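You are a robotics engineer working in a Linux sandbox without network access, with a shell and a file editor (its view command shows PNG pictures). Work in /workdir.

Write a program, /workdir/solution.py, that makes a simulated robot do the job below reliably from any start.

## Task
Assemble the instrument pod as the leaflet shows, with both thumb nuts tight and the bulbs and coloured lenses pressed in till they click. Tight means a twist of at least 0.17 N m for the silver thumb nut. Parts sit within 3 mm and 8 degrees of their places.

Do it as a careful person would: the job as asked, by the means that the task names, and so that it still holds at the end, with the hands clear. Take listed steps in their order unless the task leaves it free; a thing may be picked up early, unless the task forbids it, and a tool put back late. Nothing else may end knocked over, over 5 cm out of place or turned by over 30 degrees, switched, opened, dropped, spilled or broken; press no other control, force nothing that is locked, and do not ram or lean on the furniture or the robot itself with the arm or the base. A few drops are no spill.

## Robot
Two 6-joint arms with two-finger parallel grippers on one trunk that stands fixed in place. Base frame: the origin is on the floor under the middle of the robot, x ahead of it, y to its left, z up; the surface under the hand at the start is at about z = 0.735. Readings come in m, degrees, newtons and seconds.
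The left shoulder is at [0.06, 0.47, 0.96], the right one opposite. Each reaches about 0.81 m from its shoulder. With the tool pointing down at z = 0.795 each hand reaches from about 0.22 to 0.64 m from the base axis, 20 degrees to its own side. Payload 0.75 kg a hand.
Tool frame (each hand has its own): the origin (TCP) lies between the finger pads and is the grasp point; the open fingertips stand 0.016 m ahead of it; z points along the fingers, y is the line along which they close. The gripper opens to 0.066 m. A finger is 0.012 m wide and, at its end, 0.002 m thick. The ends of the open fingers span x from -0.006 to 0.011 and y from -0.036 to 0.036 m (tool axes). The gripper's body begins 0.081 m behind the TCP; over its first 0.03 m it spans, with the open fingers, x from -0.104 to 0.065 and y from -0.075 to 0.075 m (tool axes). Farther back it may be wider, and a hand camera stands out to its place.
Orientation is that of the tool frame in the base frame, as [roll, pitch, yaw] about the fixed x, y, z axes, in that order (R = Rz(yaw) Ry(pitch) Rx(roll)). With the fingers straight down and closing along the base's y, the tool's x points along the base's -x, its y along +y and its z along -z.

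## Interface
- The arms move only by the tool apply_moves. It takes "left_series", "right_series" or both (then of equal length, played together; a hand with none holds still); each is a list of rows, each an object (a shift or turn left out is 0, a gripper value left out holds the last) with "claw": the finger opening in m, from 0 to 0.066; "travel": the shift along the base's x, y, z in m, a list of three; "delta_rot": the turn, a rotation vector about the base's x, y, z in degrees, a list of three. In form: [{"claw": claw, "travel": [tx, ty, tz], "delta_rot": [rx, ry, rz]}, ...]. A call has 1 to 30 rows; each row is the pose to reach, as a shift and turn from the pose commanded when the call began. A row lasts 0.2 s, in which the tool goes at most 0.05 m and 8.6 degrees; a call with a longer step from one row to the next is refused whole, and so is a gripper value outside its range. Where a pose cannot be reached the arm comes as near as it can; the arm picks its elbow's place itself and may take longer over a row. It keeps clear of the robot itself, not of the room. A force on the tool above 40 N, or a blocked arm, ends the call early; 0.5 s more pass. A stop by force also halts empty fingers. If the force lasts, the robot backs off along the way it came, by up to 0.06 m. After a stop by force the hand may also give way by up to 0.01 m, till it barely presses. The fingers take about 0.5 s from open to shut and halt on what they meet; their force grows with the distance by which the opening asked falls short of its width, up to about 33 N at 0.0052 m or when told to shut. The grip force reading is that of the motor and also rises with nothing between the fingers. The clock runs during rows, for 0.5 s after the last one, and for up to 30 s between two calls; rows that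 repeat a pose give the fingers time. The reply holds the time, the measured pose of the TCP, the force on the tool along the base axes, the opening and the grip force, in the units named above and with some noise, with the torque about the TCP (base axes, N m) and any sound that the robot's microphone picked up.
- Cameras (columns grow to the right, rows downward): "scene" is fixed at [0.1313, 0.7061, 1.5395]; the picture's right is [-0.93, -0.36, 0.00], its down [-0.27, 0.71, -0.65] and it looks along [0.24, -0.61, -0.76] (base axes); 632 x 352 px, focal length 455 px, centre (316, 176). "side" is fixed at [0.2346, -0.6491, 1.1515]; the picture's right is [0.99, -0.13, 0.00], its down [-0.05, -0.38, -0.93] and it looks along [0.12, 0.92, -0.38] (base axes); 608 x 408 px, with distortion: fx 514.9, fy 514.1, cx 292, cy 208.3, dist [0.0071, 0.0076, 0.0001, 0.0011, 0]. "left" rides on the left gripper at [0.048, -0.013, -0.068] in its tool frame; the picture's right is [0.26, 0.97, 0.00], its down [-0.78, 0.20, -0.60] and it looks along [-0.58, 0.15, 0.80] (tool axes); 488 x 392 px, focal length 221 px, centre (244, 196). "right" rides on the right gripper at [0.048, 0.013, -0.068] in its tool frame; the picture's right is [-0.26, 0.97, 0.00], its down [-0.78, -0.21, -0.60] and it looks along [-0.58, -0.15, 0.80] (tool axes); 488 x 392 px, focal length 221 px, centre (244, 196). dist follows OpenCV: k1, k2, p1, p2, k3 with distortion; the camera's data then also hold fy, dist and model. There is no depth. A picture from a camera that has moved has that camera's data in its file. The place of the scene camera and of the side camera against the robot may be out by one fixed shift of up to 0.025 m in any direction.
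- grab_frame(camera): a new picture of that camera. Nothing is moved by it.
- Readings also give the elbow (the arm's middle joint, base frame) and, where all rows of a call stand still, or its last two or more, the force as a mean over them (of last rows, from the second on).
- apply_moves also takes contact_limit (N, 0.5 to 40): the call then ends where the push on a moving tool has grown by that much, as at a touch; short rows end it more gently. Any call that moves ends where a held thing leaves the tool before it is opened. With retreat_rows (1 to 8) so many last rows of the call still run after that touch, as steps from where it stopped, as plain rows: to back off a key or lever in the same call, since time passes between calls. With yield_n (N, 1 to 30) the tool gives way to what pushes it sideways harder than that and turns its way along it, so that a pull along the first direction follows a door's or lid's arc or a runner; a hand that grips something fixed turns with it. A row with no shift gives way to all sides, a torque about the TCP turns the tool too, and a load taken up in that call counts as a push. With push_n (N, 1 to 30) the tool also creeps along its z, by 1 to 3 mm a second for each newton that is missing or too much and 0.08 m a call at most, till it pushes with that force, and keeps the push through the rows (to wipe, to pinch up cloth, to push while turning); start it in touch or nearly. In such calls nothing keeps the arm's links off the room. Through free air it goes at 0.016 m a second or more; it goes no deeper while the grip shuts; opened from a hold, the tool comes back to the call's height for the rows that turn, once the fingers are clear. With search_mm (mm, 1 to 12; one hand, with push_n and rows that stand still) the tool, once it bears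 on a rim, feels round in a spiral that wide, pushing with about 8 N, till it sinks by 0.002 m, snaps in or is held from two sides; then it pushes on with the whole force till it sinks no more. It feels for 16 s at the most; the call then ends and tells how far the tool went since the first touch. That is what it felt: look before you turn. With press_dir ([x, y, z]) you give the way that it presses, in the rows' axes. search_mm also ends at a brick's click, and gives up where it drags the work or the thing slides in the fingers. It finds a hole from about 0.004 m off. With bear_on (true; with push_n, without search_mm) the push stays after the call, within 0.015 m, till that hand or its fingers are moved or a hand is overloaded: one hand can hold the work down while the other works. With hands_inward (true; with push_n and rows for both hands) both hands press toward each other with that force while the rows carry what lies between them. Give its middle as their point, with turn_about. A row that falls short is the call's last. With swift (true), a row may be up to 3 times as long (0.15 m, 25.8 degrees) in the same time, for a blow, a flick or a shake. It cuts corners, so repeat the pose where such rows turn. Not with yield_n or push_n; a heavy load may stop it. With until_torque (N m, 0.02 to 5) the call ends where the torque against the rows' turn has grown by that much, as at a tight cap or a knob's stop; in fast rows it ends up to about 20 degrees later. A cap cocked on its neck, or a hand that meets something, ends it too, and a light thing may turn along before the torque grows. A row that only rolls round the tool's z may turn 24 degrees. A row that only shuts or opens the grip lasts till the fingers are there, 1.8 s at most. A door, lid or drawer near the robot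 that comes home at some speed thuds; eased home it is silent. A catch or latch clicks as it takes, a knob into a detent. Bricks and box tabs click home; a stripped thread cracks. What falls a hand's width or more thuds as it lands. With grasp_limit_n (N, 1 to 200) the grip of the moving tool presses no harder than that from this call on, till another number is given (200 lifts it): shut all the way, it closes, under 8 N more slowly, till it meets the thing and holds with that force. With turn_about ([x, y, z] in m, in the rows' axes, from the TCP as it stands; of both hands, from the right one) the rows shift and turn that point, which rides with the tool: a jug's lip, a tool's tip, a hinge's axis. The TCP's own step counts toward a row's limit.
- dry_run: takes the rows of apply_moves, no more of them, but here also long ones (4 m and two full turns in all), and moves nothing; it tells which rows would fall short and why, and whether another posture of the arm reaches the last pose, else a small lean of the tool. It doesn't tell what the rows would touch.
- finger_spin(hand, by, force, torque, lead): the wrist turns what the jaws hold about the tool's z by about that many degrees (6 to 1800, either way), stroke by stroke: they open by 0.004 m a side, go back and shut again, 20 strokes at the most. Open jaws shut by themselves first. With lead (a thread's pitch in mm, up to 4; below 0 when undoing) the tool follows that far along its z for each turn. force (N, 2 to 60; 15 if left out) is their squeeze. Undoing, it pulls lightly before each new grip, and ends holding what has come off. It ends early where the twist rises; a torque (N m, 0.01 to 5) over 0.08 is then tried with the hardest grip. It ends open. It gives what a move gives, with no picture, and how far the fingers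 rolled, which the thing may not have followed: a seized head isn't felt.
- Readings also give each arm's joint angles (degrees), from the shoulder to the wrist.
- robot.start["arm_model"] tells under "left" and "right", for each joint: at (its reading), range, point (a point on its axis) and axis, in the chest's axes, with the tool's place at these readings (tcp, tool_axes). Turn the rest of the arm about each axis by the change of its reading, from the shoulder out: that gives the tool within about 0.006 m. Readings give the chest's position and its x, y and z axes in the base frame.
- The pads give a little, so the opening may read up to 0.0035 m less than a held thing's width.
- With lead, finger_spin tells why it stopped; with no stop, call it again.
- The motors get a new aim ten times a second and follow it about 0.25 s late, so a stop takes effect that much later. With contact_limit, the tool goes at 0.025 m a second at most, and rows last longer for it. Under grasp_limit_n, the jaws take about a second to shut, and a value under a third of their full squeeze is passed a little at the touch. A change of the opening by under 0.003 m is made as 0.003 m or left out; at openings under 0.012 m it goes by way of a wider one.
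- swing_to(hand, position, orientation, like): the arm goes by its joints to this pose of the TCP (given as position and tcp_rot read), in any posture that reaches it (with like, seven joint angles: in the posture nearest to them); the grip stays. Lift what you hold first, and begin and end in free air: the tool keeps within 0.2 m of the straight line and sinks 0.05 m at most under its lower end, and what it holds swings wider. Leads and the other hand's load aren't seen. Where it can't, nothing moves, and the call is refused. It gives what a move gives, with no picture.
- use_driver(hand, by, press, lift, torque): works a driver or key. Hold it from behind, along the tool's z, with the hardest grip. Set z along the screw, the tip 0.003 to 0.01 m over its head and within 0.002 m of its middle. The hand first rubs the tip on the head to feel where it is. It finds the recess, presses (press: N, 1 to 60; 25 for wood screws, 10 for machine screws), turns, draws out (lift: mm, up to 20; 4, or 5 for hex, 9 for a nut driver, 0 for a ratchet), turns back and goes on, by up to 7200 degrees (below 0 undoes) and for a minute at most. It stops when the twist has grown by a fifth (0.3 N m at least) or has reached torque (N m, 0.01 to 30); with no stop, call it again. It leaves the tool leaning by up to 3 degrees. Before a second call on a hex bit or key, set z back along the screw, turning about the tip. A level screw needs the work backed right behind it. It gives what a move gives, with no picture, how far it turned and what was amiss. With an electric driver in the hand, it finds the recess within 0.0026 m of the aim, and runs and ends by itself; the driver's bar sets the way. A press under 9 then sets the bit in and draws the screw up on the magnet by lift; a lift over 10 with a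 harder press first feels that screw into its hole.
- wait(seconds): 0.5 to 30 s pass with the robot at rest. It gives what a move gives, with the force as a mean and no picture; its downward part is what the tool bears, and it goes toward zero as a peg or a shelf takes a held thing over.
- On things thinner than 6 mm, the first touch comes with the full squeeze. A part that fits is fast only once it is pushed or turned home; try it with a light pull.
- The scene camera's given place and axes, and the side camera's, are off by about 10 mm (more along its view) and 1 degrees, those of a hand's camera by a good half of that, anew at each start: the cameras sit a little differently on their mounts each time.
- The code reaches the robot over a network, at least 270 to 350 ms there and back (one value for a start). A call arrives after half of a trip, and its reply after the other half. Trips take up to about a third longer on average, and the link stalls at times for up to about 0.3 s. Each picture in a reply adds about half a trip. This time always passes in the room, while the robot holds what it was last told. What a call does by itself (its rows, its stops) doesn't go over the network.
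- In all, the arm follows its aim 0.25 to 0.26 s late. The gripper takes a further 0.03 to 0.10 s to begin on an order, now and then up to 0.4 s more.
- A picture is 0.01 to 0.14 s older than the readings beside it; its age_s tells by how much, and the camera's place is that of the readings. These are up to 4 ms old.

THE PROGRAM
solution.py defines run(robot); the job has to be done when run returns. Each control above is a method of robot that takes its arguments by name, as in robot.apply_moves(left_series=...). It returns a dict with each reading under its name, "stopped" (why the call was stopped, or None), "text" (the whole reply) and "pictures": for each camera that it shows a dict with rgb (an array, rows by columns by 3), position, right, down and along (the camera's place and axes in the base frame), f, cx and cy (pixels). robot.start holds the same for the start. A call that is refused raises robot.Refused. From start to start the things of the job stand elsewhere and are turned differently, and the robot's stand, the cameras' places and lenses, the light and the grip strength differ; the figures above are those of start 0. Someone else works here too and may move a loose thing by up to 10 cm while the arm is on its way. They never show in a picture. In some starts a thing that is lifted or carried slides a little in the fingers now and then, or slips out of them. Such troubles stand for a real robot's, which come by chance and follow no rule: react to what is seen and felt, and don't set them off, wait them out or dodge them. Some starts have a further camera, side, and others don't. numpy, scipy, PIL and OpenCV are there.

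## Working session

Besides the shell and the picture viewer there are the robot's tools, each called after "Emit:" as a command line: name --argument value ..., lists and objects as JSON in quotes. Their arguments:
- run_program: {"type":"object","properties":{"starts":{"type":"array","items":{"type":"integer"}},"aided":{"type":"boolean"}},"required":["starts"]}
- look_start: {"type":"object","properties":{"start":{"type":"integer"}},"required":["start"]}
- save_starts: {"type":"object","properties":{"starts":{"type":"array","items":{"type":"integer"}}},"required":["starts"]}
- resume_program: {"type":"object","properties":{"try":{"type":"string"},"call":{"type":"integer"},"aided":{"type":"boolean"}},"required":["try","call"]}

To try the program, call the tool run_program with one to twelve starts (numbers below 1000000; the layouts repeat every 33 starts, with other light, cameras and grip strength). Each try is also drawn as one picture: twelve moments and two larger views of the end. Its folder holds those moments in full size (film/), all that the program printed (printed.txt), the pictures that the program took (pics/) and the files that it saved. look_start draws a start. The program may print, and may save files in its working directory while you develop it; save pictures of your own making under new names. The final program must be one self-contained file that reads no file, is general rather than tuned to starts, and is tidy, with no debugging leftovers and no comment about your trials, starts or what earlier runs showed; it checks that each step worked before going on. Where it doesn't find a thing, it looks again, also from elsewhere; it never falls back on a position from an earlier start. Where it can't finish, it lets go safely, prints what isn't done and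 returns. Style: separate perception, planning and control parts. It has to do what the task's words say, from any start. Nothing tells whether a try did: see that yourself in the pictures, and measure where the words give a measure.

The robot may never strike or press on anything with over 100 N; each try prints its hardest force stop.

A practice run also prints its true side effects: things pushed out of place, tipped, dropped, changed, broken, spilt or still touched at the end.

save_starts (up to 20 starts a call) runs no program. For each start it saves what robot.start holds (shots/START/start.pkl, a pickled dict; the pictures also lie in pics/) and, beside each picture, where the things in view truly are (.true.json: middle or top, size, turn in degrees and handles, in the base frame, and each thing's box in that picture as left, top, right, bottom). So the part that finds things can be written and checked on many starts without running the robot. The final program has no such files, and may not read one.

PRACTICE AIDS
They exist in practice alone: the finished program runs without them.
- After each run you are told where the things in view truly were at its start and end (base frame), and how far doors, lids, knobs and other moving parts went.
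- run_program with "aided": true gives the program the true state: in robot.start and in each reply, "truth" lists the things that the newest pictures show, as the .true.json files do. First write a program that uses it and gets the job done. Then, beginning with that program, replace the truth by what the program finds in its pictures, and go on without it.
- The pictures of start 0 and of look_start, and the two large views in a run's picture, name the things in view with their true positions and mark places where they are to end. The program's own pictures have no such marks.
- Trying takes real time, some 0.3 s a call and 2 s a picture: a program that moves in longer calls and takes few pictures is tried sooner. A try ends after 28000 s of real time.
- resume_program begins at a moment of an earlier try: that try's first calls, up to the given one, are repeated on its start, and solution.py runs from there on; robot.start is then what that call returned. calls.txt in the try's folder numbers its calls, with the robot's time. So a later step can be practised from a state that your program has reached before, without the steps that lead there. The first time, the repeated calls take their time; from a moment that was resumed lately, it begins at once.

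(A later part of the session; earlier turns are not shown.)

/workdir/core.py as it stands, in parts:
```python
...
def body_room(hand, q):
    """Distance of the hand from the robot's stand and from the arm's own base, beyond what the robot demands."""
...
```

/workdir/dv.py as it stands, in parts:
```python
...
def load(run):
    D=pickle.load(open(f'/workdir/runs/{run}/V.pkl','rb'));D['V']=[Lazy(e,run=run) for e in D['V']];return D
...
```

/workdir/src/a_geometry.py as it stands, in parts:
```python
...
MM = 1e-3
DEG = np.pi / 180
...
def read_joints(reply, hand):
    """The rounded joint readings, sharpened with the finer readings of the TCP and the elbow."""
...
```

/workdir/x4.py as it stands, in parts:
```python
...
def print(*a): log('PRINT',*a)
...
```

```bash
cd /workdir && cat src/d_calibration.py; cat x4.py devkit.py dv.py sv.py m5.py build.py
```

```text
# ======================================================================================
# Perception: top views, fitting a shape to pictures, and calibration of the arms
# ======================================================================================

@dataclass
class Grid:
    """A top view of the world: rows run along x and columns along y."""
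    x: tuple
    y: tuple
    step: float

    def points(self, z):
        x, y = np.meshgrid(np.arange(*self.x, self.step), np.arange(*self.y, self.step), indexing="ij")
        return np.stack([x, y, np.full_like(x, z)], -1)

    def place(self, row, column):
        return np.array([self.x[0] + row * self.step, self.y[0] + column * self.step])


def top_view(view, grid, z):
    """The picture laid on the plane at height z, and how sharply it shows each cell (0 if not at all)."""
    points = grid.points(z)
    ray = view.eye - points
    distance = np.linalg.norm(ray, axis=-1)
    sharpness = view.sees(points) * np.maximum(ray[..., 2] / distance - 0.4, 0) / distance ** 2
    return view.colours(np.clip(view.project(points), -1, 2000)), sharpness


def mosaic(views, grid, z, feature):
    """A feature of the colours, averaged over the pictures on the plane at height z."""
    total = weight = 0
    for view in views:
        rgb, sharpness = top_view(view, grid, z)
        total, weight = total + feature(rgb) * sharpness[..., None], weight + sharpness
    return (total / (weight[..., None] + 1e-6)).astype(np.float32)


def box_distance(points, x, y, half_x, half_y, corner=0):
    """Signed distance (mm) of points (m) from a level rectangle with round corners (mm)."""
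    d = abs(points[..., :2] / MM - (x, y)) - (half_x - corner, half_y - corner)
    return np.linalg.norm(np.maximum(d, 0), axis=-1) + np.minimum(d.max(-1), 0) - corner


def floor_height(points):
    return np.where(box_distance(points, *BOARD) < 0, 0, TABLE_Z)


def best_placement(image, grid, pattern, radius, yaws):
    """The level pose at which a pattern (a function of points in its own frame) matches a top view best."""
    n = int(radius / grid.step)
    span = (-n * grid.step, (n + 0.5) * grid.step)
    local = Grid(span, span, grid.step).points(0)
    padded = cv2.copyMakeBorder(image, n, n, n, n, cv2.BORDER_CONSTANT)
    best = (-np.inf, None)
    for yaw in yaws:
        template = pattern(carry(turn(2, -yaw), local)).astype(np.float32)
        score = cv2.matchTemplate(padded, template, cv2.TM_CCORR) / abs(template).sum()
        cell = np.unravel_index(score.argmax(), score.shape)
        if score[cell] > best[0]:
            best = (score[cell], level([*grid.place(*cell), 0], yaw))
    return best


def ramp(value, low, high):
    return np.clip((value - low) / (high - low), 0, 1)


def warmth(rgb):
    return (rgb[..., 0] - rgb[..., 2]) / (rgb[..., 0] + rgb[..., 2] + 20)


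def find_board(views):
    """Rough pose of the wooden board, with the dark pod on it, on the blue table; None if it isn't there."""
    wood = np.median(np.concatenate([v.rgb[~v.hidden & (warmth(v.rgb) > 0.1)] for v in views]) @ LIGHT)

    def feature(rgb):
        dark = ramp(rgb @ LIGHT / wood, 0.6, 0.45)
        return np.stack([(2 * ramp(warmth(rgb), 0, -0.1) - 1) * (1 - dark), dark], -1)

    def pattern(p):
        d = box_distance(p, *BOARD)
        bare = (d < 0) & (box_distance(p, 58, 0, 105, 115) > 0)
        return np.stack([(d > 0) * (d < 40) - 1.0 * bare, 1.5 * (box_distance(p, *POD_OUTLINE) < 0) - bare], -1)

    grid = Grid((-0.3, 0.4), (-0.6, 0.6), 0.004)
    score, pose = best_placement(mosaic(views, grid, 0, feature), grid, pattern, 0.38, np.arange(-16, 17, 2) * DEG)
    return pose if score > 0.15 else None


def wood_colour(views):
    grid = Grid((-0.11, 0.15), (-0.29, 0.29), 0.006)
    bare = box_distance(grid.points(0), 58, 0, 115, 125) > 0
    tops = [top_view(view, grid, 0) for view in views]
    return np.median(np.concatenate([rgb[(seen > 0) & bare & (warmth(rgb) > 0.1)] for rgb, seen in tops]), 0)


def spread(metres, radians):
    """Information matrix of a pose that is known to within these lengths and angles."""
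    return np.diag(np.r_[np.broadcast_to(metres, 3), np.broadcast_to(radians, 3)] ** -2.0)


def fit_shape(views, edges_for, pose, prior, reaches, middle=(0, 0, 0)):
    """Moves a shape until its edges lie on those in the pictures; edges_for(view, pose, reach) gives them."""
    start = pose
    for reach in reaches:
        found = [match_edges(v, edges_for(v, pose, reach), reach) for v in views]
        centre = carry(pose, middle)
        step, information = robust_step(
            np.vstack([m.rows(centre) for m in found]), np.concatenate([m.offset for m in found]),
            np.concatenate([m.weight for m in found]), reach / 4, prior, untwist(start @ inv(pose), centre))
        pose = twist(step, centre) @ pose
    return Fit(pose, information, sum(m.good() for m in found), sum(m.expected for m in found))


@dataclass
class Fit:
    pose: np.ndarray
    information: np.ndarray
    good: int
    expected: int

    @property
    def share(self):
        return self.good / max(self.expected, 1)


def from_above(view, edges):
    """Leaves out what is seen at a grazing angle, where edges crowd and hide each other."""
    return edges.only(unit(view.eye - edges.points)[:, 2] > 0.42)


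def rigid(edges):
    return lambda view, pose, reach: from_above(view, edges.moved(pose))


def fit_camera(view, pod_pose, prior, reaches):
    """The camera's pose from the edges of the board and of the pod, which may have slid on it."""
    start, view = view.pose, View(**vars(view))
    for k, reach in enumerate(reaches):
        fixed, loose = (match_edges(view, from_above(view, e), reach) for e in (BOARD_EDGES, POD_EDGES.moved(pod_pose)))
        A = np.block([[-fixed.rows(view.eye), np.zeros((len(fixed.index), 3))],
                      [-loose.rows(view.eye), loose.rows(pod_pose[:3, 3])[:, [0, 1, 5]]]])
        hold = np.zeros((9, 9))
        hold[:6, :6] = prior
        hold[6:, 6:] = np.diag(np.array([1 * MM, 1 * MM, 0.5 * DEG]) ** -2.0) * (1 if reach > 3 else 0.01)
        step, information = robust_step(A, np.r_[fixed.offset, loose.offset], np.r_[fixed.weight, loose.weight],
                                        reach / 4, hold, np.r_[gap(view.pose, start), 0, 0, 0])
        view.pose = twist(step[:6], view.eye) @ view.pose
        pod_pose = twist(np.r_[step[6:8], 0, 0, 0, step[8]], pod_pose[:3, 3]) @ pod_pose
    slide = information[:6, 6:]
    own = information[:6, :6] - slide @ np.linalg.solve(information[6:, 6:] + hold[6:, 6:], slide.T)
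    return Fit(view.pose, own, fixed.good() + loose.good(), fixed.expected + loose.expected)


USUAL_BASE = shift([-0.39, -0.03, -0.745])


class Calibration:
    """Where one hand and its camera truly are, given the joint readings.

    The unknowns are the camera's seat on the hand (6), offsets of the joints after the first (5), the give
    of four joints under the arm's weight, and the turn (1) and shift (3) of the arm's base.
    """
    UNCERTAINTY = np.r_[[7 * MM] * 3, np.array([1, 1, 1, 1, 1, 3, 3, 3, 1.5, 1.5, 1.5, 1.5, 4]) * DEG, [25 * MM] * 3]
    SCATTER = np.linalg.inv(spread(0.3 * MM, 0.06 * DEG))

    def __init__(self, hand, mount, rough_base):
        self.hand, self.nominal_mount, self.rough_base = hand, mount, rough_base
        self.x = np.zeros(len(self.UNCERTAINTY))
        self.sightings = []

    def offsets(self, q, x):
        give = weight_levers(self.hand, q)[..., 1:] * x[11:15]
        return np.r_[0, x[6:11]] + give @ np.eye(4, 6, 1)

    def base(self, x=None):
        x = self.x if x is None else x
        return level(x[16:], x[15]) @ self.rough_base

    def tool(self, q, x=None):
        x = self.x if x is None else x
        return self.base(x) @ forward(self.hand, q + self.offsets(q, x))

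    def mount(self, x=None):
        return twist((self.x if x is None else x)[:6], self.nominal_mount[:3, 3]) @ self.nominal_mount

    def joints(self, T, bend):
        """The joint readings at which the tool truly has the pose T."""
        q = inverse(self.hand, inv(self.base()) @ T, bend)
        return q - self.offsets(q - np.r_[0, self.x[6:11]], self.x)

    def wrist_bend(self, q):
        return q[..., 4] + self.x[9]

    def shoulder(self):
        return carry(self.base(), shoulder(self.hand))

    def add(self, q, fit):
        """Takes in a fitted camera pose: in the world at the joint readings q, or on the hand if q is None."""
        information = fit.information @ np.linalg.inv(np.eye(6) + self.SCATTER @ fit.information)
        values, vectors = np.linalg.eigh((information + information.T) / 2)
        self.sightings.append((q, fit.pose, np.sqrt(np.maximum(values, 0))[:, None] * vectors.T))
        for _ in range(3):
            errors = self.errors(self.x)
            weight = 1 / np.sqrt(1 + (errors ** 2).sum(1, keepdims=True) / max(25, np.median((errors ** 2).sum(1))))
            steps = np.diag(self.UNCERTAINTY * 1e-4)
            J = np.stack([((self.errors(self.x + s) - errors) * weight).ravel() * 1e4 for s in steps], 1)
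            self.x = self.x - self.UNCERTAINTY * np.linalg.solve(
                J.T @ J + np.eye(len(self.x)), J.T @ (errors * weight).ravel() + self.x / self.UNCERTAINTY)

    def errors(self, x):
        in_world = np.array([q is not None for q, _, _ in self.sightings])
        tools = np.tile(np.eye(4), (len(in_world), 1, 1))
        if in_world.any():
            tools[in_world] = self.tool(np.array([q for q, _, _ in self.sightings if q is not None]), x)
        cameras, seen = tools @ self.mount(x), np.array([pose for _, pose, _ in self.sightings])
        turns = Rotation.from_matrix((cameras @ inv(seen))[:, :3, :3]).as_rotvec()
        gaps = np.hstack([cameras[:, :3, 3] - seen[:, :3, 3], turns])
        return np.einsum("nij,nj->ni", np.array([w for _, _, w in self.sightings]), gaps)


def fit_mount(view, opening):
    """The camera's pose on the hand, from a view (posed in the tool frame) of the open fingertips."""
    edges = finger_edges(opening)
    guesses = itertools.product((0, -7 * MM, 7 * MM), (0, -7 * MM, 7 * MM), (0, -9 * MM, 9 * MM))
    fits = []
    for guess in guesses:
        fits.append(fit_shape([view], lambda _, pose, __: edges.moved(pose), shift(guess), spread(10 * MM, DEG),
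                              (20, 14, 10, 7, 5, 3, 2, 2)))
        if fits[-1].share > 0.9:
            break
    fit = max(fits, key=lambda f: f.share)
    pose = inv(fit.pose) @ view.pose
    lever = np.eye(6)
    lever[:3, 3:] = np.cross(np.eye(3), pose[:3, 3])
    return Fit(pose, lever.T @ fit.information @ lever, fit.good, fit.expected)
def wrap_(owner,name,before=None,after=None):
    f=getattr(owner,name) if not isinstance(owner,dict) else owner[name]
    def g(*a,**k):
        if before: before(*a,**k)
        try: r=f(*a,**k)
        except Failed as e:
            if name in('plan','inspect','enter','fit'): log('  FAILED in',name,e)
            raise
        if after: after(r,*a,**k)
        return r
    if isinstance(owner,dict): owner[name]=g
    else: setattr(owner,name,g)
G=globals();ST={}
def fmt(x,n=1): return '['+' '.join('%.*f'%(n,v) for v in np.ravel(x))+']'
def tell(name):
    spy=ST['spy']
    if not spy.things: return
    pod=spy.find('pod back')[0];W=inv(level([*pod[0][:2],0],pod[1]+90*DEG))
    log('  truth',*['%s %s t%s y%.0f;'%(t['name'].split()[-1],fmt(carry(W,p)/MM,0),t['tilt'],wrap(y+yaw_of(W)+90*DEG)/DEG) for p,y,t in spy.find(name.split()[-1] if 'lens' not in name and 'gauge' not in name else name.split()[0],True) if np.linalg.norm(carry(W,p)[:2]*[2,1])<.14 and kind_of(t['name'])],'pod',fmt(pod[0][:2]/MM,0),'%.0f'%(pod[1]/DEG+90))
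def tilts(tr,K): return '%.0f/%.0f'%tuple(np.arccos(np.clip(-T[2,2],-1,1))/DEG*np.sign(-T[2,0]+1e-6) for T in(tr.start@HANDLING[K].grips[tr.grip],tr.goal@HANDLING[K].grips[tr.grip]))
wrap_(G,'calibrate',after=lambda r,arm,s:(log('calibrated',arm.hand,len(r),fmt(np.linalg.norm(arm.calibration.errors(arm.calibration.x),axis=1),0)),ST.setdefault('survey',[]).extend(pack(v,h=arm.hand) for v in r)))
wrap_(Scene,'take_stock',after=lambda r,s,*a:log('stock',*['%s%s t%.0f'%(p.kind.name[:5],fmt(p.middle/MM,0),np.arccos(np.clip(p.pose[2,2],-1,1))/DEG) for p in s.loose()]))
_fs=fit_shape
def fit_shape(views,edges_for,pose,*a):
    f=_fs(views,edges_for,pose,*a);ST['fit']=(f,edges_for,pose,views);return f
def pod_seen(r,s,views,*a):
    f,ef,p,_=ST['fit'];mark(ef(views[-1],f.pose,2).points);log('  pod %.2f/%d'%(f.share,f.good),fmt(gap(p,f.pose)/U6))
wrap_(Scene,'see_pod',after=pod_seen)
_refine=refine
def refine(views,kind,pose,steady):
    s=_refine(views,kind,pose,steady);ST.setdefault('ref',[]).append(s)
    by=sys._getframe(1).f_code.co_name
    if by in('pick','confirm'): mark(kind.edges(views[-1],s.pose,2).points);log('  %s score %.2f'%(by,s.score),fmt(untwist(s.pose@inv(pose),carry(pose,kind.middle))/U6))
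    if by=='confirm': tell(kind.name)
    return s
def inspected(r,b,arm,part):
    for k,v in enumerate(r): mark(part.kind.edges(v,part.pose,2).points,k-len(r))
    log('  inspect',part.kind.name,arm.hand,fmt(part.middle/MM,0),*['%.2f/t%.0f%s'%(s.score,np.arccos(np.clip(s.pose[2,2],-1,1))/DEG,'' if s.steady else 'u') for s in sorted(ST['ref'],key=lambda s:-s.score)[:5]],'views',len(r))
wrap_(Bench,'inspect',before=lambda *a:ST.update(ref=[]),after=inspected)
def held_seen(f,view,mount,held,opening):
    w=View(view.rgb,view.focal,view.centre,mount);mark(carry(view.pose@inv(mount),held.kind.edges(w,f.pose,2,finger_solids(opening)).points))
    log('  held %.2f/%d'%(f.share,f.good),fmt(untwist(f.pose@inv(held.pose),held.middle)/U6),'open %.1f'%(opening/MM))
wrap_(G,'see_held',after=held_seen)
wrap_(Bench,'pick',before=lambda b,p,tr,v:log('PICK',p.kind.name,b.arms[tr.hand].hand,'final' if tr.final else 'relay',tilts(tr,p.kind),'cost %.1f open %.0f/%.0f'%(tr.cost,tr.opening/MM,tr.release/MM)))
wrap_(Bench,'plan');wrap_(Assembly,'enter');wrap_(Assembly,'fit',before=lambda b,s:log('SEAT',s.kind.name,s.place))
wrap_(Arm,'settle',after=lambda r,arm,goal,*a,**k:log('  settle',fmt(gap(goal,arm.pose)/U6)))
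wrap_(Arm,'push',after=lambda r,arm,pose,a,b:log('  push %.0f'%b,fmt(gap(pose,arm.pose)/U6),fmt(arm.link.reply[arm.hand+'_ft_force'],0)))
wrap_(Assembly,'height',after=lambda r,b,arm,goal:(log('  height %.1f'%(r/MM)),arm.look(),tell(arm.held.kind.name)))
_print=print
def print(*a): log('PRINT',*a)
def run(robot):
    spy=ST['spy']=Spy(robot);job=Assembly(spy)
    try: job.build()
    except Exception: log(traceback.format_exc()[-900:])
    log('END cpu %.0f'%time.process_time(),'fitted',len(job.scene.fitted()))
    dump(survey=ST.get('survey'),things=[(t['name'],p,y,t) for p,y,t in spy.find('')] if spy.things else [],cal=[(a.calibration.x,a.calibration.rough_base,a.calibration.nominal_mount) for a in job.arms],scene=(job.scene.pod,[(p.kind.name,p.pose,p.steady,p.seat) for p in job.scene.parts]))
import pickle,time,traceback,re,sys
np.set_printoptions(precision=2,suppress=True,linewidth=190)
U6=np.repeat([MM,DEG],3)
L=open('log.txt','w');CALLS=[];VIEWS=[];FITS=[];NOW=[0.]
def log(*a): print('[%d %.0fs]'%(len(CALLS),NOW[0]),*a,file=L,flush=True)
def extra(r): return [l for l in r['text'].split('\n') if l and not re.match(r'(t:|left_|right_|chest|\w+ joints allow)',l)]
class Spy:
    "wraps the robot: remembers the truth and logs the calls"
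    def __init__(s,robot):
        s.robot=robot;s.start=robot.start;s.Refused=robot.Refused;s.things={};s.last=[];s.note(robot.start)
    def note(s,r):
        for t in r.get('truth') or []:
            key=[k for k,o in s.things.items() if o['name']==t['name'] and (('bulb' not in t['name'] and 'nut' not in t['name']) or np.linalg.norm(np.subtract(o['centre'],t['centre']))<.008)]
            s.things[key[0] if key else len(s.things)]=t
        s.last=r.get('truth') or s.last
    def __getattr__(s,k):
        def f(**kw):
            try: r=getattr(s.robot,k)(**kw)
            except s.Refused as e: log('REFUSED',k,e);raise
            s.note(r);CALLS.append((k,kw,{a:b for a,b in r.items() if a not in('pictures',)}));NOW[0]=r.get('t',NOW[0])
            if k!='grab_frame':
                x=[l for l in extra(r) if not re.match(r'(Done|Moved|stops so far|The arm (went|swung))',l)]
                if x or r['stopped']: log('   >',k,r['stopped'],' | '.join(x)[:300])
            return r
        return f
    def world(s):
        b=[t for t in s.things.values() if 'board' in t['name']][0]
        return inv(level([*b['centre'][:2],.745],(b['yaw']+90)*DEG)@shift([-.02,0,0]))
    def find(s,name,last=False):
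        W=s.world();return [(carry(W,t['centre']),t.get('yaw',0)*DEG+yaw_of(W),t) for t in (s.last if last else s.things.values()) if name in t['name']]
def pack(v,**kw): return dict(rgb=cv2.imencode('.jpg',np.clip(v.rgb*.8,0,255).astype(np.uint8),[cv2.IMWRITE_JPEG_QUALITY,98,cv2.IMWRITE_JPEG_SAMPLING_FACTOR,cv2.IMWRITE_JPEG_SAMPLING_FACTOR_444])[1],pose=v.pose.copy(),hidden=None if v.hidden is None else np.packbits(v.hidden),**kw)
_look=Arm.look
def look(arm):
    v=_look(arm);VIEWS.append(pack(v,h=arm.hand,q=arm.q,tool=arm.pose,opening=arm.opening,call=len(CALLS),by=sys._getframe(1).f_code.co_name+'<'+sys._getframe(2).f_code.co_name,held=arm.held and (arm.held.kind.name,arm.held.pose),marks=[],truth=CALLS[-1][2].get('truth')));return v
Arm.look=look
def mark(points,n=-1): VIEWS[n]['marks'].append(points)
def dump(**kw): pickle.dump(dict(V=VIEWS,calls=CALLS,**kw),open('V.pkl','wb'))
def kind_of(n): return BULB if 'bulb' in n else NUT if 'nut' in n else FASCIA if 'fascia' in n else GAUGES[0] if 'speed' in n else GAUGES[1] if 'fuel' in n else LENSES[n.split()[0]] if 'lens' in n else None
from core import *
import pickle,glob
from PIL import Image
np.set_printoptions(precision=2,suppress=True,linewidth=190)
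U6=np.repeat([MM,DEG],3)
class Lazy(dict):
    def __missing__(e,k):
        if k!='v': raise KeyError(k)
        rgb=cv2.imdecode(e['rgb'],1).astype(np.float32)/.8 if e['rgb'].ndim<3 else e['rgb'].astype(np.float32)
        h=e['hidden'];h=np.unpackbits(h).reshape(rgb.shape[:2])>0 if h is not None and h.ndim==1 else h
        e['v']=View(rgb,221.3,np.array([243.5,195.5]),e['pose'],h);return e['v']
def load(run):
    D=pickle.load(open(f'/workdir/runs/{run}/V.pkl','rb'));D['V']=[Lazy(e,run=run) for e in D['V']];return D
def crop(v,p,r,size=240,marks=(),text=''):
    "crop of radius r (m) round the point p"
    u=v.project(p);k=size/2/(r*v.focal/np.linalg.norm(v.eye-p));M=np.array([[k,0,size/2-k*u[0]],[0,k,size/2-k*u[1]]])
    o=cv2.warpAffine(np.clip(v.rgb,0,255).astype(np.uint8),M,(size,size),flags=cv2.INTER_CUBIC)
    for pts,col in marks:
        for w in v.project(pts).reshape(-1,2): cv2.circle(o,tuple(np.round(np.clip(M@np.r_[w,1],-999,9999)).astype(int)),1 if k>3.5 else 0,col,-1)
    if text: cv2.putText(o,text,(3,14),0,.45,(255,255,0))
    return o
def sheet(tiles,cols,out='/workdir/v/a.png'):
    tiles=list(tiles);tiles+=[tiles[0]*0]*(-len(tiles)%cols)
    Image.fromarray(np.vstack([np.hstack(tiles[i:i+cols]) for i in range(0,len(tiles),cols)])).save(out)
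def overlay(v,P,sc=1,col=(255,0,255)):
    o=cv2.resize(np.clip(v.rgb,0,255).astype(np.uint8),None,fx=sc,fy=sc,interpolation=cv2.INTER_CUBIC if sc>1 else cv2.INTER_AREA)
    for u in v.project(P[View.sees(View(v.rgb,v.focal,v.centre,v.pose),P)]): 
        u=np.round((u+.5)*sc-.5).astype(int);o[u[1],u[0]]=col;o[u[1],min(u[0]+1,o.shape[1]-1)]=col
    return o
"sv.py run first last [radius mm | 0 = whole] [cols]: the views between two call numbers"
from dv import *
import sys
D=load(sys.argv[1]);a,b=int(sys.argv[2]),int(sys.argv[3]);r=float(sys.argv[4]) if len(sys.argv)>4 else 22;cols=int(sys.argv[5]) if len(sys.argv)>5 else (6 if r else 3);T=[]
for e in D['V']:
    if a<=e['call']<=b:
        if r:
            p=carry(e['tool'],[.003,0,.014]) if e['held'] or not e['marks'] else e['marks'][0].mean(0) if len(e['marks'][0]) else carry(e['tool'],[.003,0,.014])
            T.append(crop(e['v'],p,r*MM,240,[(m,c) for m,c in zip(e['marks'],[(255,0,255),(0,255,255),(255,255,0)]*9)],str(e['call'])))
        else:
            o=overlay(e['v'],np.vstack(e['marks']+[np.zeros((0,3))]),1 if cols<4 else .7);cv2.putText(o,'%d %s'%(e['call'],e['by']),(3,14),0,.45,(255,255,0));T.append(o)
sheet(T,cols)
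from dv import *
import time,truth,sys
t0=time.time()
def scene_of(s):
    th=truth.things(s)
    b=[t for t in th if 'board' in t['name']][0];W=inv(level([*b['centre'][:2],.745],(b['yaw']+90)*DEG)@shift([-.02,0,0]))
    cals=[]
    for h in SIDE:
        c=Calibration(h,np.eye(4),W);cals.append(c)
    sc=Scene()
    for t in th:
        n=t['name'];K=BULB if 'bulb' in n else NUT if 'nut' in n else FASCIA if 'fascia' in n else GAUGES[0] if 'speed' in n else GAUGES[1] if 'fuel' in n else LENSES[n.split()[0]] if 'lens' in n else None
        if not K: continue
        yaw=t['yaw']*DEG+yaw_of(W)+(90*DEG if K.keyed else 180*DEG if 'lens' in n else 0)
        sc.parts.append(Part(K,level(carry(W,t['centre']),yaw)@turn(1,t['tilt']*DEG*(not K.keyed))@shift(-K.middle)))
    return sc,cals
def seats():
    return [(BULB,shift([x*MM,y*MM,.003])) for x,y in SOCKETS]+[(k,shift([0,r[0]*MM,.003])) for k,r in zip(GAUGES,GAUGE_RINGS)]+[(FASCIA,shift([0,0,.018]))]+[(NUT,shift([0,y*MM,.046])) for x,y in STUDS]+[(LENSES[c],shift([x*MM,-.008,.04])) for c,(x,_) in COLLARS.items()]
if __name__=='__main__':
  for s in map(int,sys.argv[1:]):
    sc,cals=scene_of(s);out=[];t0=time.time()
    for K,seat in seats():
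        p=[p for p in sc.parts if p.kind is K and p.seat is None][0];o=K.name[:4]+':'
        for leg in range(4):
            try: tr=plan_transfer(cals,K,p.pose,seat,obstacles_for(sc,p))
            except Failed: o+='FAIL';break
            o+='LR'[tr.hand]+'%.0f/%.0f(%.1f)'%(*[np.arccos(np.clip(-(T@HANDLING[K].grips[tr.grip])[2,2],-1,1))/DEG*np.sign(-(T@HANDLING[K].grips[tr.grip])[2,0]+1e-6) for T in(tr.start,tr.goal)],tr.cost);p.pose=tr.goal
            if tr.final: break
        p.seat=seat;p.pose=seat;out.append(o)
    print(s,'%.0fs'%(time.time()-t0),*out,flush=True)
import glob,sys
code=''.join(open(f).read() for f in sorted(glob.glob('/workdir/src/[a-z]_*.py')))
open('/workdir/core.py','w').write(code)
if len(sys.argv)>1: open('/workdir/solution.py','w').write(code if sys.argv[1]=='final' else code+'\n'+open('/workdir/devkit.py').read()+'\n'+open(sys.argv[1]).read())
```

```bash
cd /workdir && python3 build.py x4.py && python3 -c "import ast;ast.parse(open('solution.py').read())"
```

```text
(no output)
```

Emit:
run_program --starts '[1,4]' --aided true

```text
start 1: the program crashed; ended at 33 s after 27 calls; force stops 0; side effects: none; picture: runs/012_start1/film.png
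truly, at the start (base frame, m): black pod back middle [0.365, -0.03, 0.77], turned -90.0 degrees; speedometer middle [0.31, 0.314, 0.752], turned 131.0 degrees; fuel gauge middle [0.498, 0.202, 0.762], turned 6.0 degrees; teal pod fascia middle [0.482, -0.03, 0.759], turned -90.0 degrees; small panel bulb middle [0.224, 0.059, 0.741], turned -92.0 degrees; small panel bulb middle [0.209, 0.168, 0.741], turned -2.0 degrees; small panel bulb middle [0.292, 0.049, 0.751], turned -21.0 degrees; silver thumb nut middle [0.544, -0.199, 0.741], turned -9.0 degrees; silver thumb nut middle [0.523, -0.27, 0.751], turned -78.0 degrees; green warning lens middle [0.277, -0.183, 0.751], turned -171.0 degrees; blue warning lens middle [0.357, -0.341, 0.741], turned 102.0 degrees; red warning lens middle [0.481, -0.215, 0.751], turned 66.0 degrees; pod parts board middle [0.385, -0.03, 0.745], turned -90.0 degrees; pod leaflet middle [0.72, -0.096, 0.868], turned -85.0 degrees; yellow patch lead middle [0.514, -0.515, 0.737]; yellow plug middle [0.609, -0.479, 0.741], turned -90.0 degrees
truly, at the end (base frame, m): black pod back middle [0.365, -0.03, 0.77], turned -90.0 degrees; speedometer middle [0.31, 0.314, 0.752], turned 131.0 degrees; fuel gauge middle [0.498, 0.202, 0.762], turned 6.0 degrees; teal pod fascia middle [0.482, -0.03, 0.759], turned -90.0 degrees; small panel bulb middle [0.224, 0.059, 0.741], turned -92.0 degrees; small panel bulb middle [0.209, 0.168, 0.741], turned -2.0 degrees; small panel bulb middle [0.292, 0.049, 0.751], turned -21.0 degrees; silver thumb nut middle [0.544, -0.199, 0.741], turned -9.0 degrees; silver thumb nut middle [0.523, -0.27, 0.751], turned -78.0 degrees; green warning lens middle [0.277, -0.183, 0.751], turned -171.0 degrees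; blue warning lens middle [0.357, -0.341, 0.741], turned 102.0 degrees; red warning lens middle [0.481, -0.215, 0.751], turned 66.0 degrees; pod parts board middle [0.385, -0.03, 0.745], turned -90.0 degrees; yellow patch lead middle [0.514, -0.515, 0.737]; pod leaflet middle [0.72, -0.096, 0.868], turned -85.0 degrees; red patch lead middle [0.514, -0.645, 0.737]
Traceback (most recent call last):
  File "solution.py", line 2075, in run
    try: job.build()
         ~~~~~~~~~^^
  File "solution.py", line 1974, in build
    self.survey()
    ~~~~~~~~~~~^^
  File "solution.py", line 1720, in survey
    views += persist(4, lambda attempt: calibrate(self.use(arm), (0, 20, -20, 35)[attempt]))
             ~~~~~~~^^^^^^^^^^^^^^^^^^^^^^^^^^^^^^^^^^^^^^^^^^^^^^^^^^^^^^^^^^^^^^^^^^^^^^^^
  File "solution.py", line 1692, in persist
    return action(attempt)
  File "solution.py", line 1720, in <lambda>
    views += persist(4, lambda attempt: calibrate(self.use(arm), (0, 20, -20, 35)[attempt]))
                                        ~~~~~~~~~^^^^^^^^^^^^^^^^^^^^^^^^^^^^^^^^^^^^^^^^^^
  File "solution.py", line 2031, in g
    if after: after(r,*a,**k)
              ~~~~~^^^^^^^^^^
  File "solution.py", line 2043, in <lambda>
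    wrap_(G,'calibrate',after=lambda r,arm,s:(log('calibrated',arm.hand,len(r),fmt(np.linalg.norm(arm.calibration.errors(arm.calibration.x),axis=1),0)),ST.setdefault('survey',[]).extend(pack(v,h=arm.hand) for v in r)))
                                              ~~~^^^^^^^^^^^^^^^^^^^^^^^^^^^^^^^^^^^^^^^^^^^^^^^^^^^^^^^^^^^^^^^^^^^^^^^^^^^^^^^^^^^^^^^^^^^^^^^^^^^^^^
  File "solution.py", line 1988, in log
    def log(*a): print('[%d %.0fs]'%(len(CALLS),NOW[0]),*a,file=L,flush=True)
                 ~~~~~^^^^^^^^^^^^^^^^^^^^^^^^^^^^^^^^^^^^^^^^^^^^^^^^^^^^^^^
TypeError: print() got an unexpected keyword argument 'file'

During handling of the above exception, another exception occurred:

Traceback (most recent call last):
  File "solution.py", line 2076, in run
    except Exception: log(traceback.format_exc()[-900:])
                      ~~~^^^^^^^^^^^^^^^^^^^^^^^^^^^^^^^
  File "solution.py", line 1988, in log
    def log(*a): print('[%d %.0fs]'%(len(CALLS),NOW[0]),*a,file=L,flush=True)
                 ~~~~~^^^^^^^^^^^^^^^^^^^^^^^^^^^^^^^^^^^^^^^^^^^^^^^^^^^^^^^
TypeError: print() got an unexpected keyword argument 'file'

start 4: the program crashed; ended at 33 s after 27 calls; force stops 0; side effects: none; picture: runs/012_start4/film.png
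truly, at the start (base frame, m): black pod back middle [0.415, 0.02, 0.77], turned -90.0 degrees; speedometer middle [0.506, 0.218, 0.762], turned -89.0 degrees; fuel gauge middle [0.606, 0.202, 0.752], turned 0.0 degrees; teal pod fascia middle [0.532, 0.02, 0.759], turned -90.0 degrees; small panel bulb middle [0.247, 0.16, 0.741], turned 33.0 degrees; small panel bulb middle [0.352, 0.173, 0.751], turned -92.0 degrees; small panel bulb middle [0.323, 0.296, 0.751], turned 55.0 degrees; silver thumb nut middle [0.529, -0.166, 0.751], turned -11.0 degrees; silver thumb nut middle [0.517, -0.237, 0.751], turned -32.0 degrees; green warning lens middle [0.312, -0.145, 0.751], turned 179.0 degrees; blue warning lens middle [0.356, -0.308, 0.741], turned -123.0 degrees; red warning lens middle [0.365, -0.163, 0.751], turned -117.0 degrees; pod parts board middle [0.435, 0.02, 0.745], turned -90.0 degrees
truly, at the end (base frame, m): black pod back middle [0.415, 0.02, 0.77], turned -90.0 degrees; speedometer middle [0.506, 0.218, 0.762], turned -89.0 degrees; fuel gauge middle [0.606, 0.202, 0.752], turned 0.0 degrees; teal pod fascia middle [0.532, 0.02, 0.759], turned -90.0 degrees; small panel bulb middle [0.247, 0.16, 0.741], turned 33.0 degrees; small panel bulb middle [0.352, 0.173, 0.751], turned -92.0 degrees; small panel bulb middle [0.323, 0.296, 0.751], turned 55.0 degrees; silver thumb nut middle [0.529, -0.166, 0.751], turned -11.0 degrees; silver thumb nut middle [0.517, -0.237, 0.751], turned -32.0 degrees; green warning lens middle [0.312, -0.145, 0.751], turned 179.0 degrees; blue warning lens middle [0.356, -0.308, 0.741], turned -123.0 degrees; red warning lens middle [0.365, -0.163, 0.751], turned -117.0 degrees; pod parts board middle [0.435,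 0.02, 0.745], turned -90.0 degrees; pod leaflet middle [0.755, -0.037, 0.868], turned -90.0 degrees; yellow patch lead middle [0.564, -0.465, 0.737]; red patch lead middle [0.564, -0.595, 0.737]
Traceback (most recent call last):
  File "solution.py", line 2075, in run
    try: job.build()
         ~~~~~~~~~^^
  File "solution.py", line 1974, in build
    self.survey()
    ~~~~~~~~~~~^^
  File "solution.py", line 1720, in survey
    views += persist(4, lambda attempt: calibrate(self.use(arm), (0, 20, -20, 35)[attempt]))
             ~~~~~~~^^^^^^^^^^^^^^^^^^^^^^^^^^^^^^^^^^^^^^^^^^^^^^^^^^^^^^^^^^^^^^^^^^^^^^^^
  File "solution.py", line 1692, in persist
    return action(attempt)
  File "solution.py", line 1720, in <lambda>
    views += persist(4, lambda attempt: calibrate(self.use(arm), (0, 20, -20, 35)[attempt]))
                                        ~~~~~~~~~^^^^^^^^^^^^^^^^^^^^^^^^^^^^^^^^^^^^^^^^^^
  File "solution.py", line 2031, in g
    if after: after(r,*a,**k)
              ~~~~~^^^^^^^^^^
  File "solution.py", line 2043, in <lambda>
    wrap_(G,'calibrate',after=lambda r,arm,s:(log('calibrated',arm.hand,len(r),fmt(np.linalg.norm(arm.calibration.errors(arm.calibration.x),axis=1),0)),ST.setdefault('survey',[]).extend(pack(v,h=arm.hand) for v in r)))
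                                              ~~~^^^^^^^^^^^^^^^^^^^^^^^^^^^^^^^^^^^^^^^^^^^^^^^^^^^^^^^^^^^^^^^^^^^^^^^^^^^^^^^^^^^^^^^^^^^^^^^^^^^^^^
  File "solution.py", line 1988, in log
    def log(*a): print('[%d %.0fs]'%(len(CALLS),NOW[0]),*a,file=L,flush=True)
                 ~~~~~^^^^^^^^^^^^^^^^^^^^^^^^^^^^^^^^^^^^^^^^^^^^^^^^^^^^^^^
TypeError: print() got an unexpected keyword argument 'file'

During handling of the above exception, another exception occurred:

Traceback (most recent call last):
  File "solution.py", line 2076, in run
    except Exception: log(traceback.format_exc()[-900:])
                      ~~~^^^^^^^^^^^^^^^^^^^^^^^^^^^^^^^
  File "solution.py", line 1988, in log
    def log(*a): print('[%d %.0fs]'%(len(CALLS),NOW[0]),*a,file=L,flush=True)
                 ~~~~~^^^^^^^^^^^^^^^^^^^^^^^^^^^^^^^^^^^^^^^^^^^^^^^^^^^^^^^
TypeError: print() got an unexpected keyword argument 'file'
```

```bash
cd /workdir && sed -i "s/^def log(\*a): print(/_print=print\ndef log(*a): _print(/" devkit.py && sed -i '/^_print=print$/d' x4.py && python3 build.py x4.py && python3 -m pyflakes solution.py 2>/dev/null | head; grep -n "_print" solution.py
```

```text
1985:np.set_printoptions(precision=2,suppress=True,linewidth=190)
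1988:_print=print
1989:def log(*a): _print('[%d %.0fs]'%(len(CALLS),NOW[0]),*a,file=L,flush=True)
```

Emit:
run_program --starts '[4]' --aided true

```text
start 4: the program ran to its end; ended at 454 s after 262 calls; force stops 0; side effects: none; picture: runs/013_start4/film.png
truly, at the start (base frame, m): black pod back middle [0.415, 0.02, 0.77], turned -90.0 degrees; speedometer middle [0.506, 0.218, 0.762], turned -89.0 degrees; fuel gauge middle [0.606, 0.202, 0.752], turned 0.0 degrees; teal pod fascia middle [0.532, 0.02, 0.759], turned -90.0 degrees; small panel bulb middle [0.247, 0.16, 0.741], turned 33.0 degrees; small panel bulb middle [0.352, 0.173, 0.751], turned -92.0 degrees; small panel bulb middle [0.323, 0.296, 0.751], turned 55.0 degrees; silver thumb nut middle [0.529, -0.166, 0.751], turned -11.0 degrees; silver thumb nut middle [0.517, -0.237, 0.751], turned -32.0 degrees; green warning lens middle [0.312, -0.145, 0.751], turned 179.0 degrees; blue warning lens middle [0.356, -0.308, 0.741], turned -123.0 degrees; red warning lens middle [0.365, -0.163, 0.751], turned -117.0 degrees; pod parts board middle [0.435, 0.02, 0.745], turned -90.0 degrees
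truly, at the end (base frame, m): black pod back middle [0.413, 0.021, 0.77], turned -90.0 degrees; speedometer middle [0.506, 0.218, 0.762], turned -89.0 degrees; fuel gauge middle [0.606, 0.202, 0.752], turned 0.0 degrees; teal pod fascia middle [0.532, 0.02, 0.759], turned -90.0 degrees; small panel bulb middle [0.413, 0.013, 0.763], turned -165.0 degrees; small panel bulb middle [0.438, 0.013, 0.763], turned -180.0 degrees; small panel bulb middle [0.472, 0.253, 0.751], turned -149.0 degrees; silver thumb nut middle [0.529, -0.166, 0.751], turned -11.0 degrees; silver thumb nut middle [0.517, -0.237, 0.751], turned -32.0 degrees; green warning lens middle [0.312, -0.145, 0.752], turned -130.0 degrees; blue warning lens middle [0.356, -0.308, 0.741], turned -123.0 degrees; red warning lens middle [0.365, -0.163, 0.752], turned -114.0 degrees; pod parts board middle [0.435, 0.02, 0.745], turned -90.0 degrees; orange work shirt middle [0.639, 0.545, 0.781], its own corners (two of the hem, then the upper outer ends) [[0.599, 0.585, 0.737], [0.533, 0.51, 0.737], [0.655, 0.485, 0.736], [0.563, 0.651, 0.736]], the middle of its top edge [0.64, 0.547, 0.737], 12% lying open; pod leaflet middle [0.755, -0.037, 0.868], turned -90.0 degrees; yellow patch lead middle [0.564, -0.465, 0.737]
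```

```bash
cd /workdir; cut -c1-260 runs/013_start4/log.txt | head -150
```

```text
[27 33s] calibrated left 13 [1 3 2 3 2 2 4 4 2 3 3 4 1 2]
[54 67s] calibrated right 13 [1 2 1 3 2 2 1 1 6 3 2 2 6 4]
[54 67s]   pod 0.70/811 [0.1 0.7 -0.1 0.6 0.1 0.0]
[54 67s] stock fasci[116 -0 15] t0 speed[89 199 17] t2 fuel [190 182 8] t0 bulb[-63 154 6] t89 bulb[-92 276 6] t89 bulb[-168 141 -3] t89 thumb[116 -185 11] t146 thumb[102 -257 11] t33 green[-104 -164 6] t90 blue [-59 -328 -4] t90 red l[-50 -183 6] t90
[54 67s] SEAT bulb (25, -8, 4.5)
[66 107s]   inspect bulb left [-63 154 6] 0.63/t89 0.62/t90 0.62/t90 0.60/t89 0.60/t78u views 3
[66 107s] PICK bulb left final 37/-52 cost 1.6 open 24/24
[74 120s]   pick score 0.40 [-0.1 -1.0 0.3 1.6 -0.0 -0.2]
[75 123s]   settle [1.0 -0.5 0.7 -0.2 0.2 -0.1]
[77 124s]   held 0.82/55 [-0.2 -1.1 0.4 0.0 -2.0 -0.1] open 10.8
[79 127s]   held 0.74/52 [-0.1 -0.0 0.4 0.4 0.3 0.8] open 10.8
[83 134s]   pod 0.93/70 [-0.5 0.3 0.0 0.0 -0.0 -0.1]
[85 137s]   held 0.76/51 [0.2 0.0 -0.0 -0.3 -0.1 -0.4] open 10.8
[85 137s]   pod 0.93/114 [0.2 0.2 -0.5 0.1 -0.1 -0.1]
[87 141s]   settle [0.1 0.2 -0.3 0.2 -0.1 0.0]
[89 144s]   push 3 [0.0 0.0 -0.0 -0.2 0.1 0.1] [-0 0 -0]
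[89 144s]   height 1.5
[90 144s]   truth bulb [25 -8 21] t2 y-90; pod [0 0] 0
[91 146s]   push 6 [-0.1 0.1 -0.1 -0.2 0.2 0.1] [-0 0 4]
[92 148s]   push 9 [-0.1 -0.1 -0.3 -0.3 0.3 -0.0] [0 -1 6]
[93 149s]   push 12 [-0.1 -0.0 -0.4 -0.3 0.3 -0.0] [-0 0 10]
[94 151s]   push 15 [-0.1 0.0 -0.6 -0.3 0.3 0.0] [1 -1 14]
[95 152s]   push 18 [0.1 -0.1 -0.6 -0.4 0.3 -0.0] [1 -2 16]
[96 154s]    > apply_moves None heard: snap
[96 154s]   push 21 [-0.5 0.1 -1.8 -0.3 0.5 0.1] [2 -1 18]
[97 156s]   push 7 [-0.4 0.2 0.5 0.0 0.1 0.1] [0 -0 7]
[98 157s]   push 1 [-0.1 -0.1 0.2 0.0 -0.0 -0.0] [0 -2 1]
[102 164s]   pod 0.91/239 [-0.7 -0.2 -0.6 0.2 -0.1 0.2]
[102 164s]   confirm score 0.41 [-1.8 2.3 0.2 0.2 -0.1 -6.3]
[102 164s]   truth bulb [25 -8 18] t0 y-90; pod [-1 0] 0
[102 164s] SEAT bulb (0, -8, 4.5)
[111 182s]   inspect bulb left [-168 141 -4] 0.64/t89 0.64/t89 0.61/t90 0.61/t89 0.60/t89u views 3
[111 182s] PICK bulb left relay -31/-30 cost 2.9 open 24/24
[117 195s]   pick score 0.82 [-0.5 0.5 0.1 -0.0 -0.0 -0.2]
[118 198s]   settle [0.1 0.1 0.8 0.0 -0.0 0.2]
[120 199s]   held 0.80/75 [0.4 -0.3 0.8 -0.2 0.3 0.1] open 10.8
[122 202s]   held 0.80/74 [-0.2 0.1 0.4 0.0 0.0 -0.2] open 10.8
[126 207s]   held 0.79/71 [-0.4 0.1 0.7 0.0 -0.1 -0.0] open 10.8
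[141 230s]   inspect bulb left [-69 130 6] 0.71/t89 0.70/t89 0.66/t86u 0.64/t86u 0.63/t90 views 3
[141 230s] PICK bulb left final 45/-45 cost 0.5 open 24/24
[149 242s]   pick score 0.36 [-0.9 0.3 -0.7 0.2 -0.3 4.1]
[150 245s]   settle [0.1 0.2 0.3 0.0 0.1 0.1]
[152 246s]   held 0.51/32 [-0.1 -1.2 1.4 -1.7 4.7 -1.8] open 10.8
[154 250s]   held 0.71/46 [0.1 0.1 0.1 -0.1 3.5 -0.3] open 10.8
[160 259s]   pod 0.97/167 [-0.6 0.3 -0.5 0.1 -0.1 -0.0]
[162 262s]   held 0.70/46 [0.2 -0.2 -1.4 -0.5 -3.7 -0.2] open 10.8
[162 262s]   pod 0.95/175 [0.4 -0.4 -0.3 0.0 -0.2 -0.1]
[165 267s]   settle [-0.0 -0.0 -0.2 0.0 -0.1 0.1]
[167 271s]   push 3 [0.3 -0.4 1.3 -0.1 -0.2 0.1] [0 0 1]
[167 271s]   height 2.8
[168 271s]   truth bulb [0 -8 21] t6 y-74; bulb [25 -8 18] t0 y-90; pod [-1 0] 0
[169 273s]   push 6 [0.4 -0.4 1.7 -0.3 -0.2 0.1] [1 -2 3]
[170 274s]   push 9 [-0.2 -0.2 0.6 -0.3 -0.1 -0.1] [1 -0 8]
[171 276s]   push 12 [-0.3 -0.1 0.3 -0.3 -0.1 0.2] [1 -3 11]
[172 277s]   push 15 [-0.3 -0.1 0.1 -0.3 0.1 0.1] [0 0 12]
[173 279s]   push 18 [-0.6 -0.2 -0.3 -0.2 0.1 -0.0] [-0 -0 15]
[174 280s]    > apply_moves None heard: snap
[174 280s]   push 21 [-0.9 0.3 -1.1 -0.3 0.4 0.2] [1 -1 17]
[175 282s]   push 7 [-0.1 0.2 0.4 -0.1 0.1 0.1] [-0 -0 5]
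[176 284s]   push 1 [-0.1 0.1 0.1 0.0 0.0 0.0] [0 -1 0]
[180 290s]   pod 0.93/255 [-0.9 0.7 -0.2 0.1 -0.2 0.0]
[180 290s]   confirm score 0.44 [-2.2 1.9 0.4 0.2 0.1 0.9]
[180 290s]   truth bulb [0 -8 18] t0 y-75; bulb [25 -8 18] t0 y-90; pod [-2 1] 0
[180 290s] SEAT bulb (-25, -8, 4.5)
[184 304s]   inspect bulb left [-92 277 6] 0.81/t89 0.80/t90 0.76/t83u 0.75/t89u 0.74/t89u views 2
[184 304s] PICK bulb left relay -16/-15 cost 3.2 open 20/24
[189 320s]   pick score 0.86 [-0.4 0.2 0.3 0.3 -0.2 0.1]
[190 323s]   settle [0.1 1.1 0.8 0.1 -0.0 -0.0]
[192 324s]   held 0.72/57 [0.4 -0.2 0.3 0.0 0.9 0.1] open 10.8
[194 327s]   held 0.72/57 [-0.0 0.0 -0.2 0.0 1.3 -0.0] open 10.8
[196 330s]   held 0.80/63 [0.0 -0.1 -0.0 0.2 0.0 -0.6] open 10.8
[204 343s]   inspect bulb left [-8 249 6] 0.80/t90 0.79/t90 0.74/t86u 0.73/t85u 0.72/t92u views 2
[204 343s] PICK bulb left final 52/-38 cost 0.7 open 24/24
[210 352s]   pick score 0.36 [-1.2 -1.2 0.0 -0.9 -0.4 0.8]
[211 355s]   settle [0.1 0.2 0.8 0.1 -0.1 0.1]
[213 356s]   held 0.58/37 [0.4 -0.4 0.5 0.3 1.0 0.3] open 10.8
[215 359s]   held 0.71/47 [-0.0 0.1 -0.2 -0.1 -1.3 -0.2] open 10.8
[216 361s] REFUSED swing_to it found no way there; nothing moved
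[219 372s]   FAILED in fit swing_to was refused: it found no way there; nothing moved
[219 372s] PRINT Trying again: swing_to was refused: it found no way there; nothing moved
[219 372s] SEAT bulb (-25, -8, 4.5)
[225 388s]   inspect bulb left [28 240 7] 0.81/t90 0.76/t94 0.76/t84u 0.75/t91u 0.74/t91u views 2
[225 388s] PICK bulb left final 53/-38 cost 0.8 open 24/24
[231 397s]   pick score 0.37 [-0.7 -0.6 -0.5 -0.9 -0.5 0.9]
[232 400s]   settle [0.3 -0.3 0.9 -0.2 -0.0 -0.1]
[234 401s]   held 0.46/30 [0.1 0.0 0.7 0.5 1.2 0.4] open 10.8
[236 404s]   held 0.70/48 [4.3 -1.6 -8.4 -0.7 8.7 -0.5] open 10.8
[237 406s] REFUSED swing_to it found no way there; nothing moved
[240 417s]   FAILED in fit swing_to was refused: it found no way there; nothing moved
[240 417s] PRINT Trying again: swing_to was refused: it found no way there; nothing moved
[240 417s] SEAT bulb (-25, -8, 4.5)
[247 426s]   inspect bulb left [59 232 6] 0.80/t89 0.79/t85u 0.72/t91u 0.47/t90 0.17/t87 views 2
[247 426s] PICK bulb left final 44/-45 cost 2.6 open 24/24
[251 437s]   pick score 0.38 [-2.0 -0.1 1.1 -1.7 -0.9 -1.0]
[252 440s]   settle [0.1 -0.1 0.5 0.0 -0.1 -0.1]
[254 442s]   held 0.61/41 [-0.2 0.1 0.1 0.9 -0.8 0.9] open 10.8
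[256 445s]   held 0.70/47 [1.9 0.3 -1.3 -2.9 12.5 -2.9] open 10.8
[256 445s] REFUSED swing_to it found no way there; nothing moved
[259 454s]   FAILED in fit swing_to was refused: it found no way there; nothing moved
[259 454s] e "solution.py", line 1585, in travel
    self.swing(*stops)
    ~~~~~~~~~~^^^^^^^^
  File "solution.py", line 1579, in swing
    self.jump(self.holding(q) + np.sign(stop - start) * slack(self.hand, q))
    ~~~~~~~~~^^^^^^^^^^^^^^^^^^^^^^^^^^^^^^^^^^^^^^^^^^^^^^^^^^^^^^^^^^^^^^^
  File "solution.py", line 1524, in jump
    self.link.call("swing_to", hand=self.hand, position=T[:3, 3].tolist(), like=like.tolist(),
    ~~~~~~~~~~~~~~^^^^^^^^^^^^^^^^^^^^^^^^^^^^^^^^^^^^^^^^^^^^^^^^^^^^^^^^^^^^^^^^^^^^^^^^^^^^
                   orientation=Rotation.from_matrix(T[:3, :3]).as_euler("xyz", degrees=True).tolist())
                   ^^^^^^^^^^^^^^^^^^^^^^^^^^^^^^^^^^^^^^^^^^^^^^^^^^^^^^^^^^^^^^^^^^^^^^^^^^^^^^^^^^^
  File "solution.py", line 1441, in call
    raise Failed(f"{control} was refused: {refusal}") from None
<run_path>.Failed: swing_to was refused: it found no way there; nothing moved

[259 454s] END cpu 72 fitted 2
```

```bash
cd /workdir && cat > /tmp/a.py <<'E'
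from dv import *
D=load('013_start4')
for i in list(range(213,220))+list(range(234,240))+list(range(254,259)):
    k,kw,r=D['calls'][i]
    if k=='grab_frame': continue
    print(i,k,read_joints(r,'left')/DEG,r['left_position'],body_room('left',read_joints(r,'left'))/MM)
print(D['calls'][215][2]['text'])
E
PYTHONPATH=. python3 /tmp/a.py; python3 sv.py 013_start4 54 260 22 8
```

```text
Traceback (most recent call last):
  File "/tmp/a.py", line 1, in <module>
    from dv import *
  File "/workdir/dv.py", line 1, in <module>
    from core import *
  File "/workdir/core.py", line 5, in <module>
    import cv2
ModuleNotFoundError: No module named 'cv2'
```

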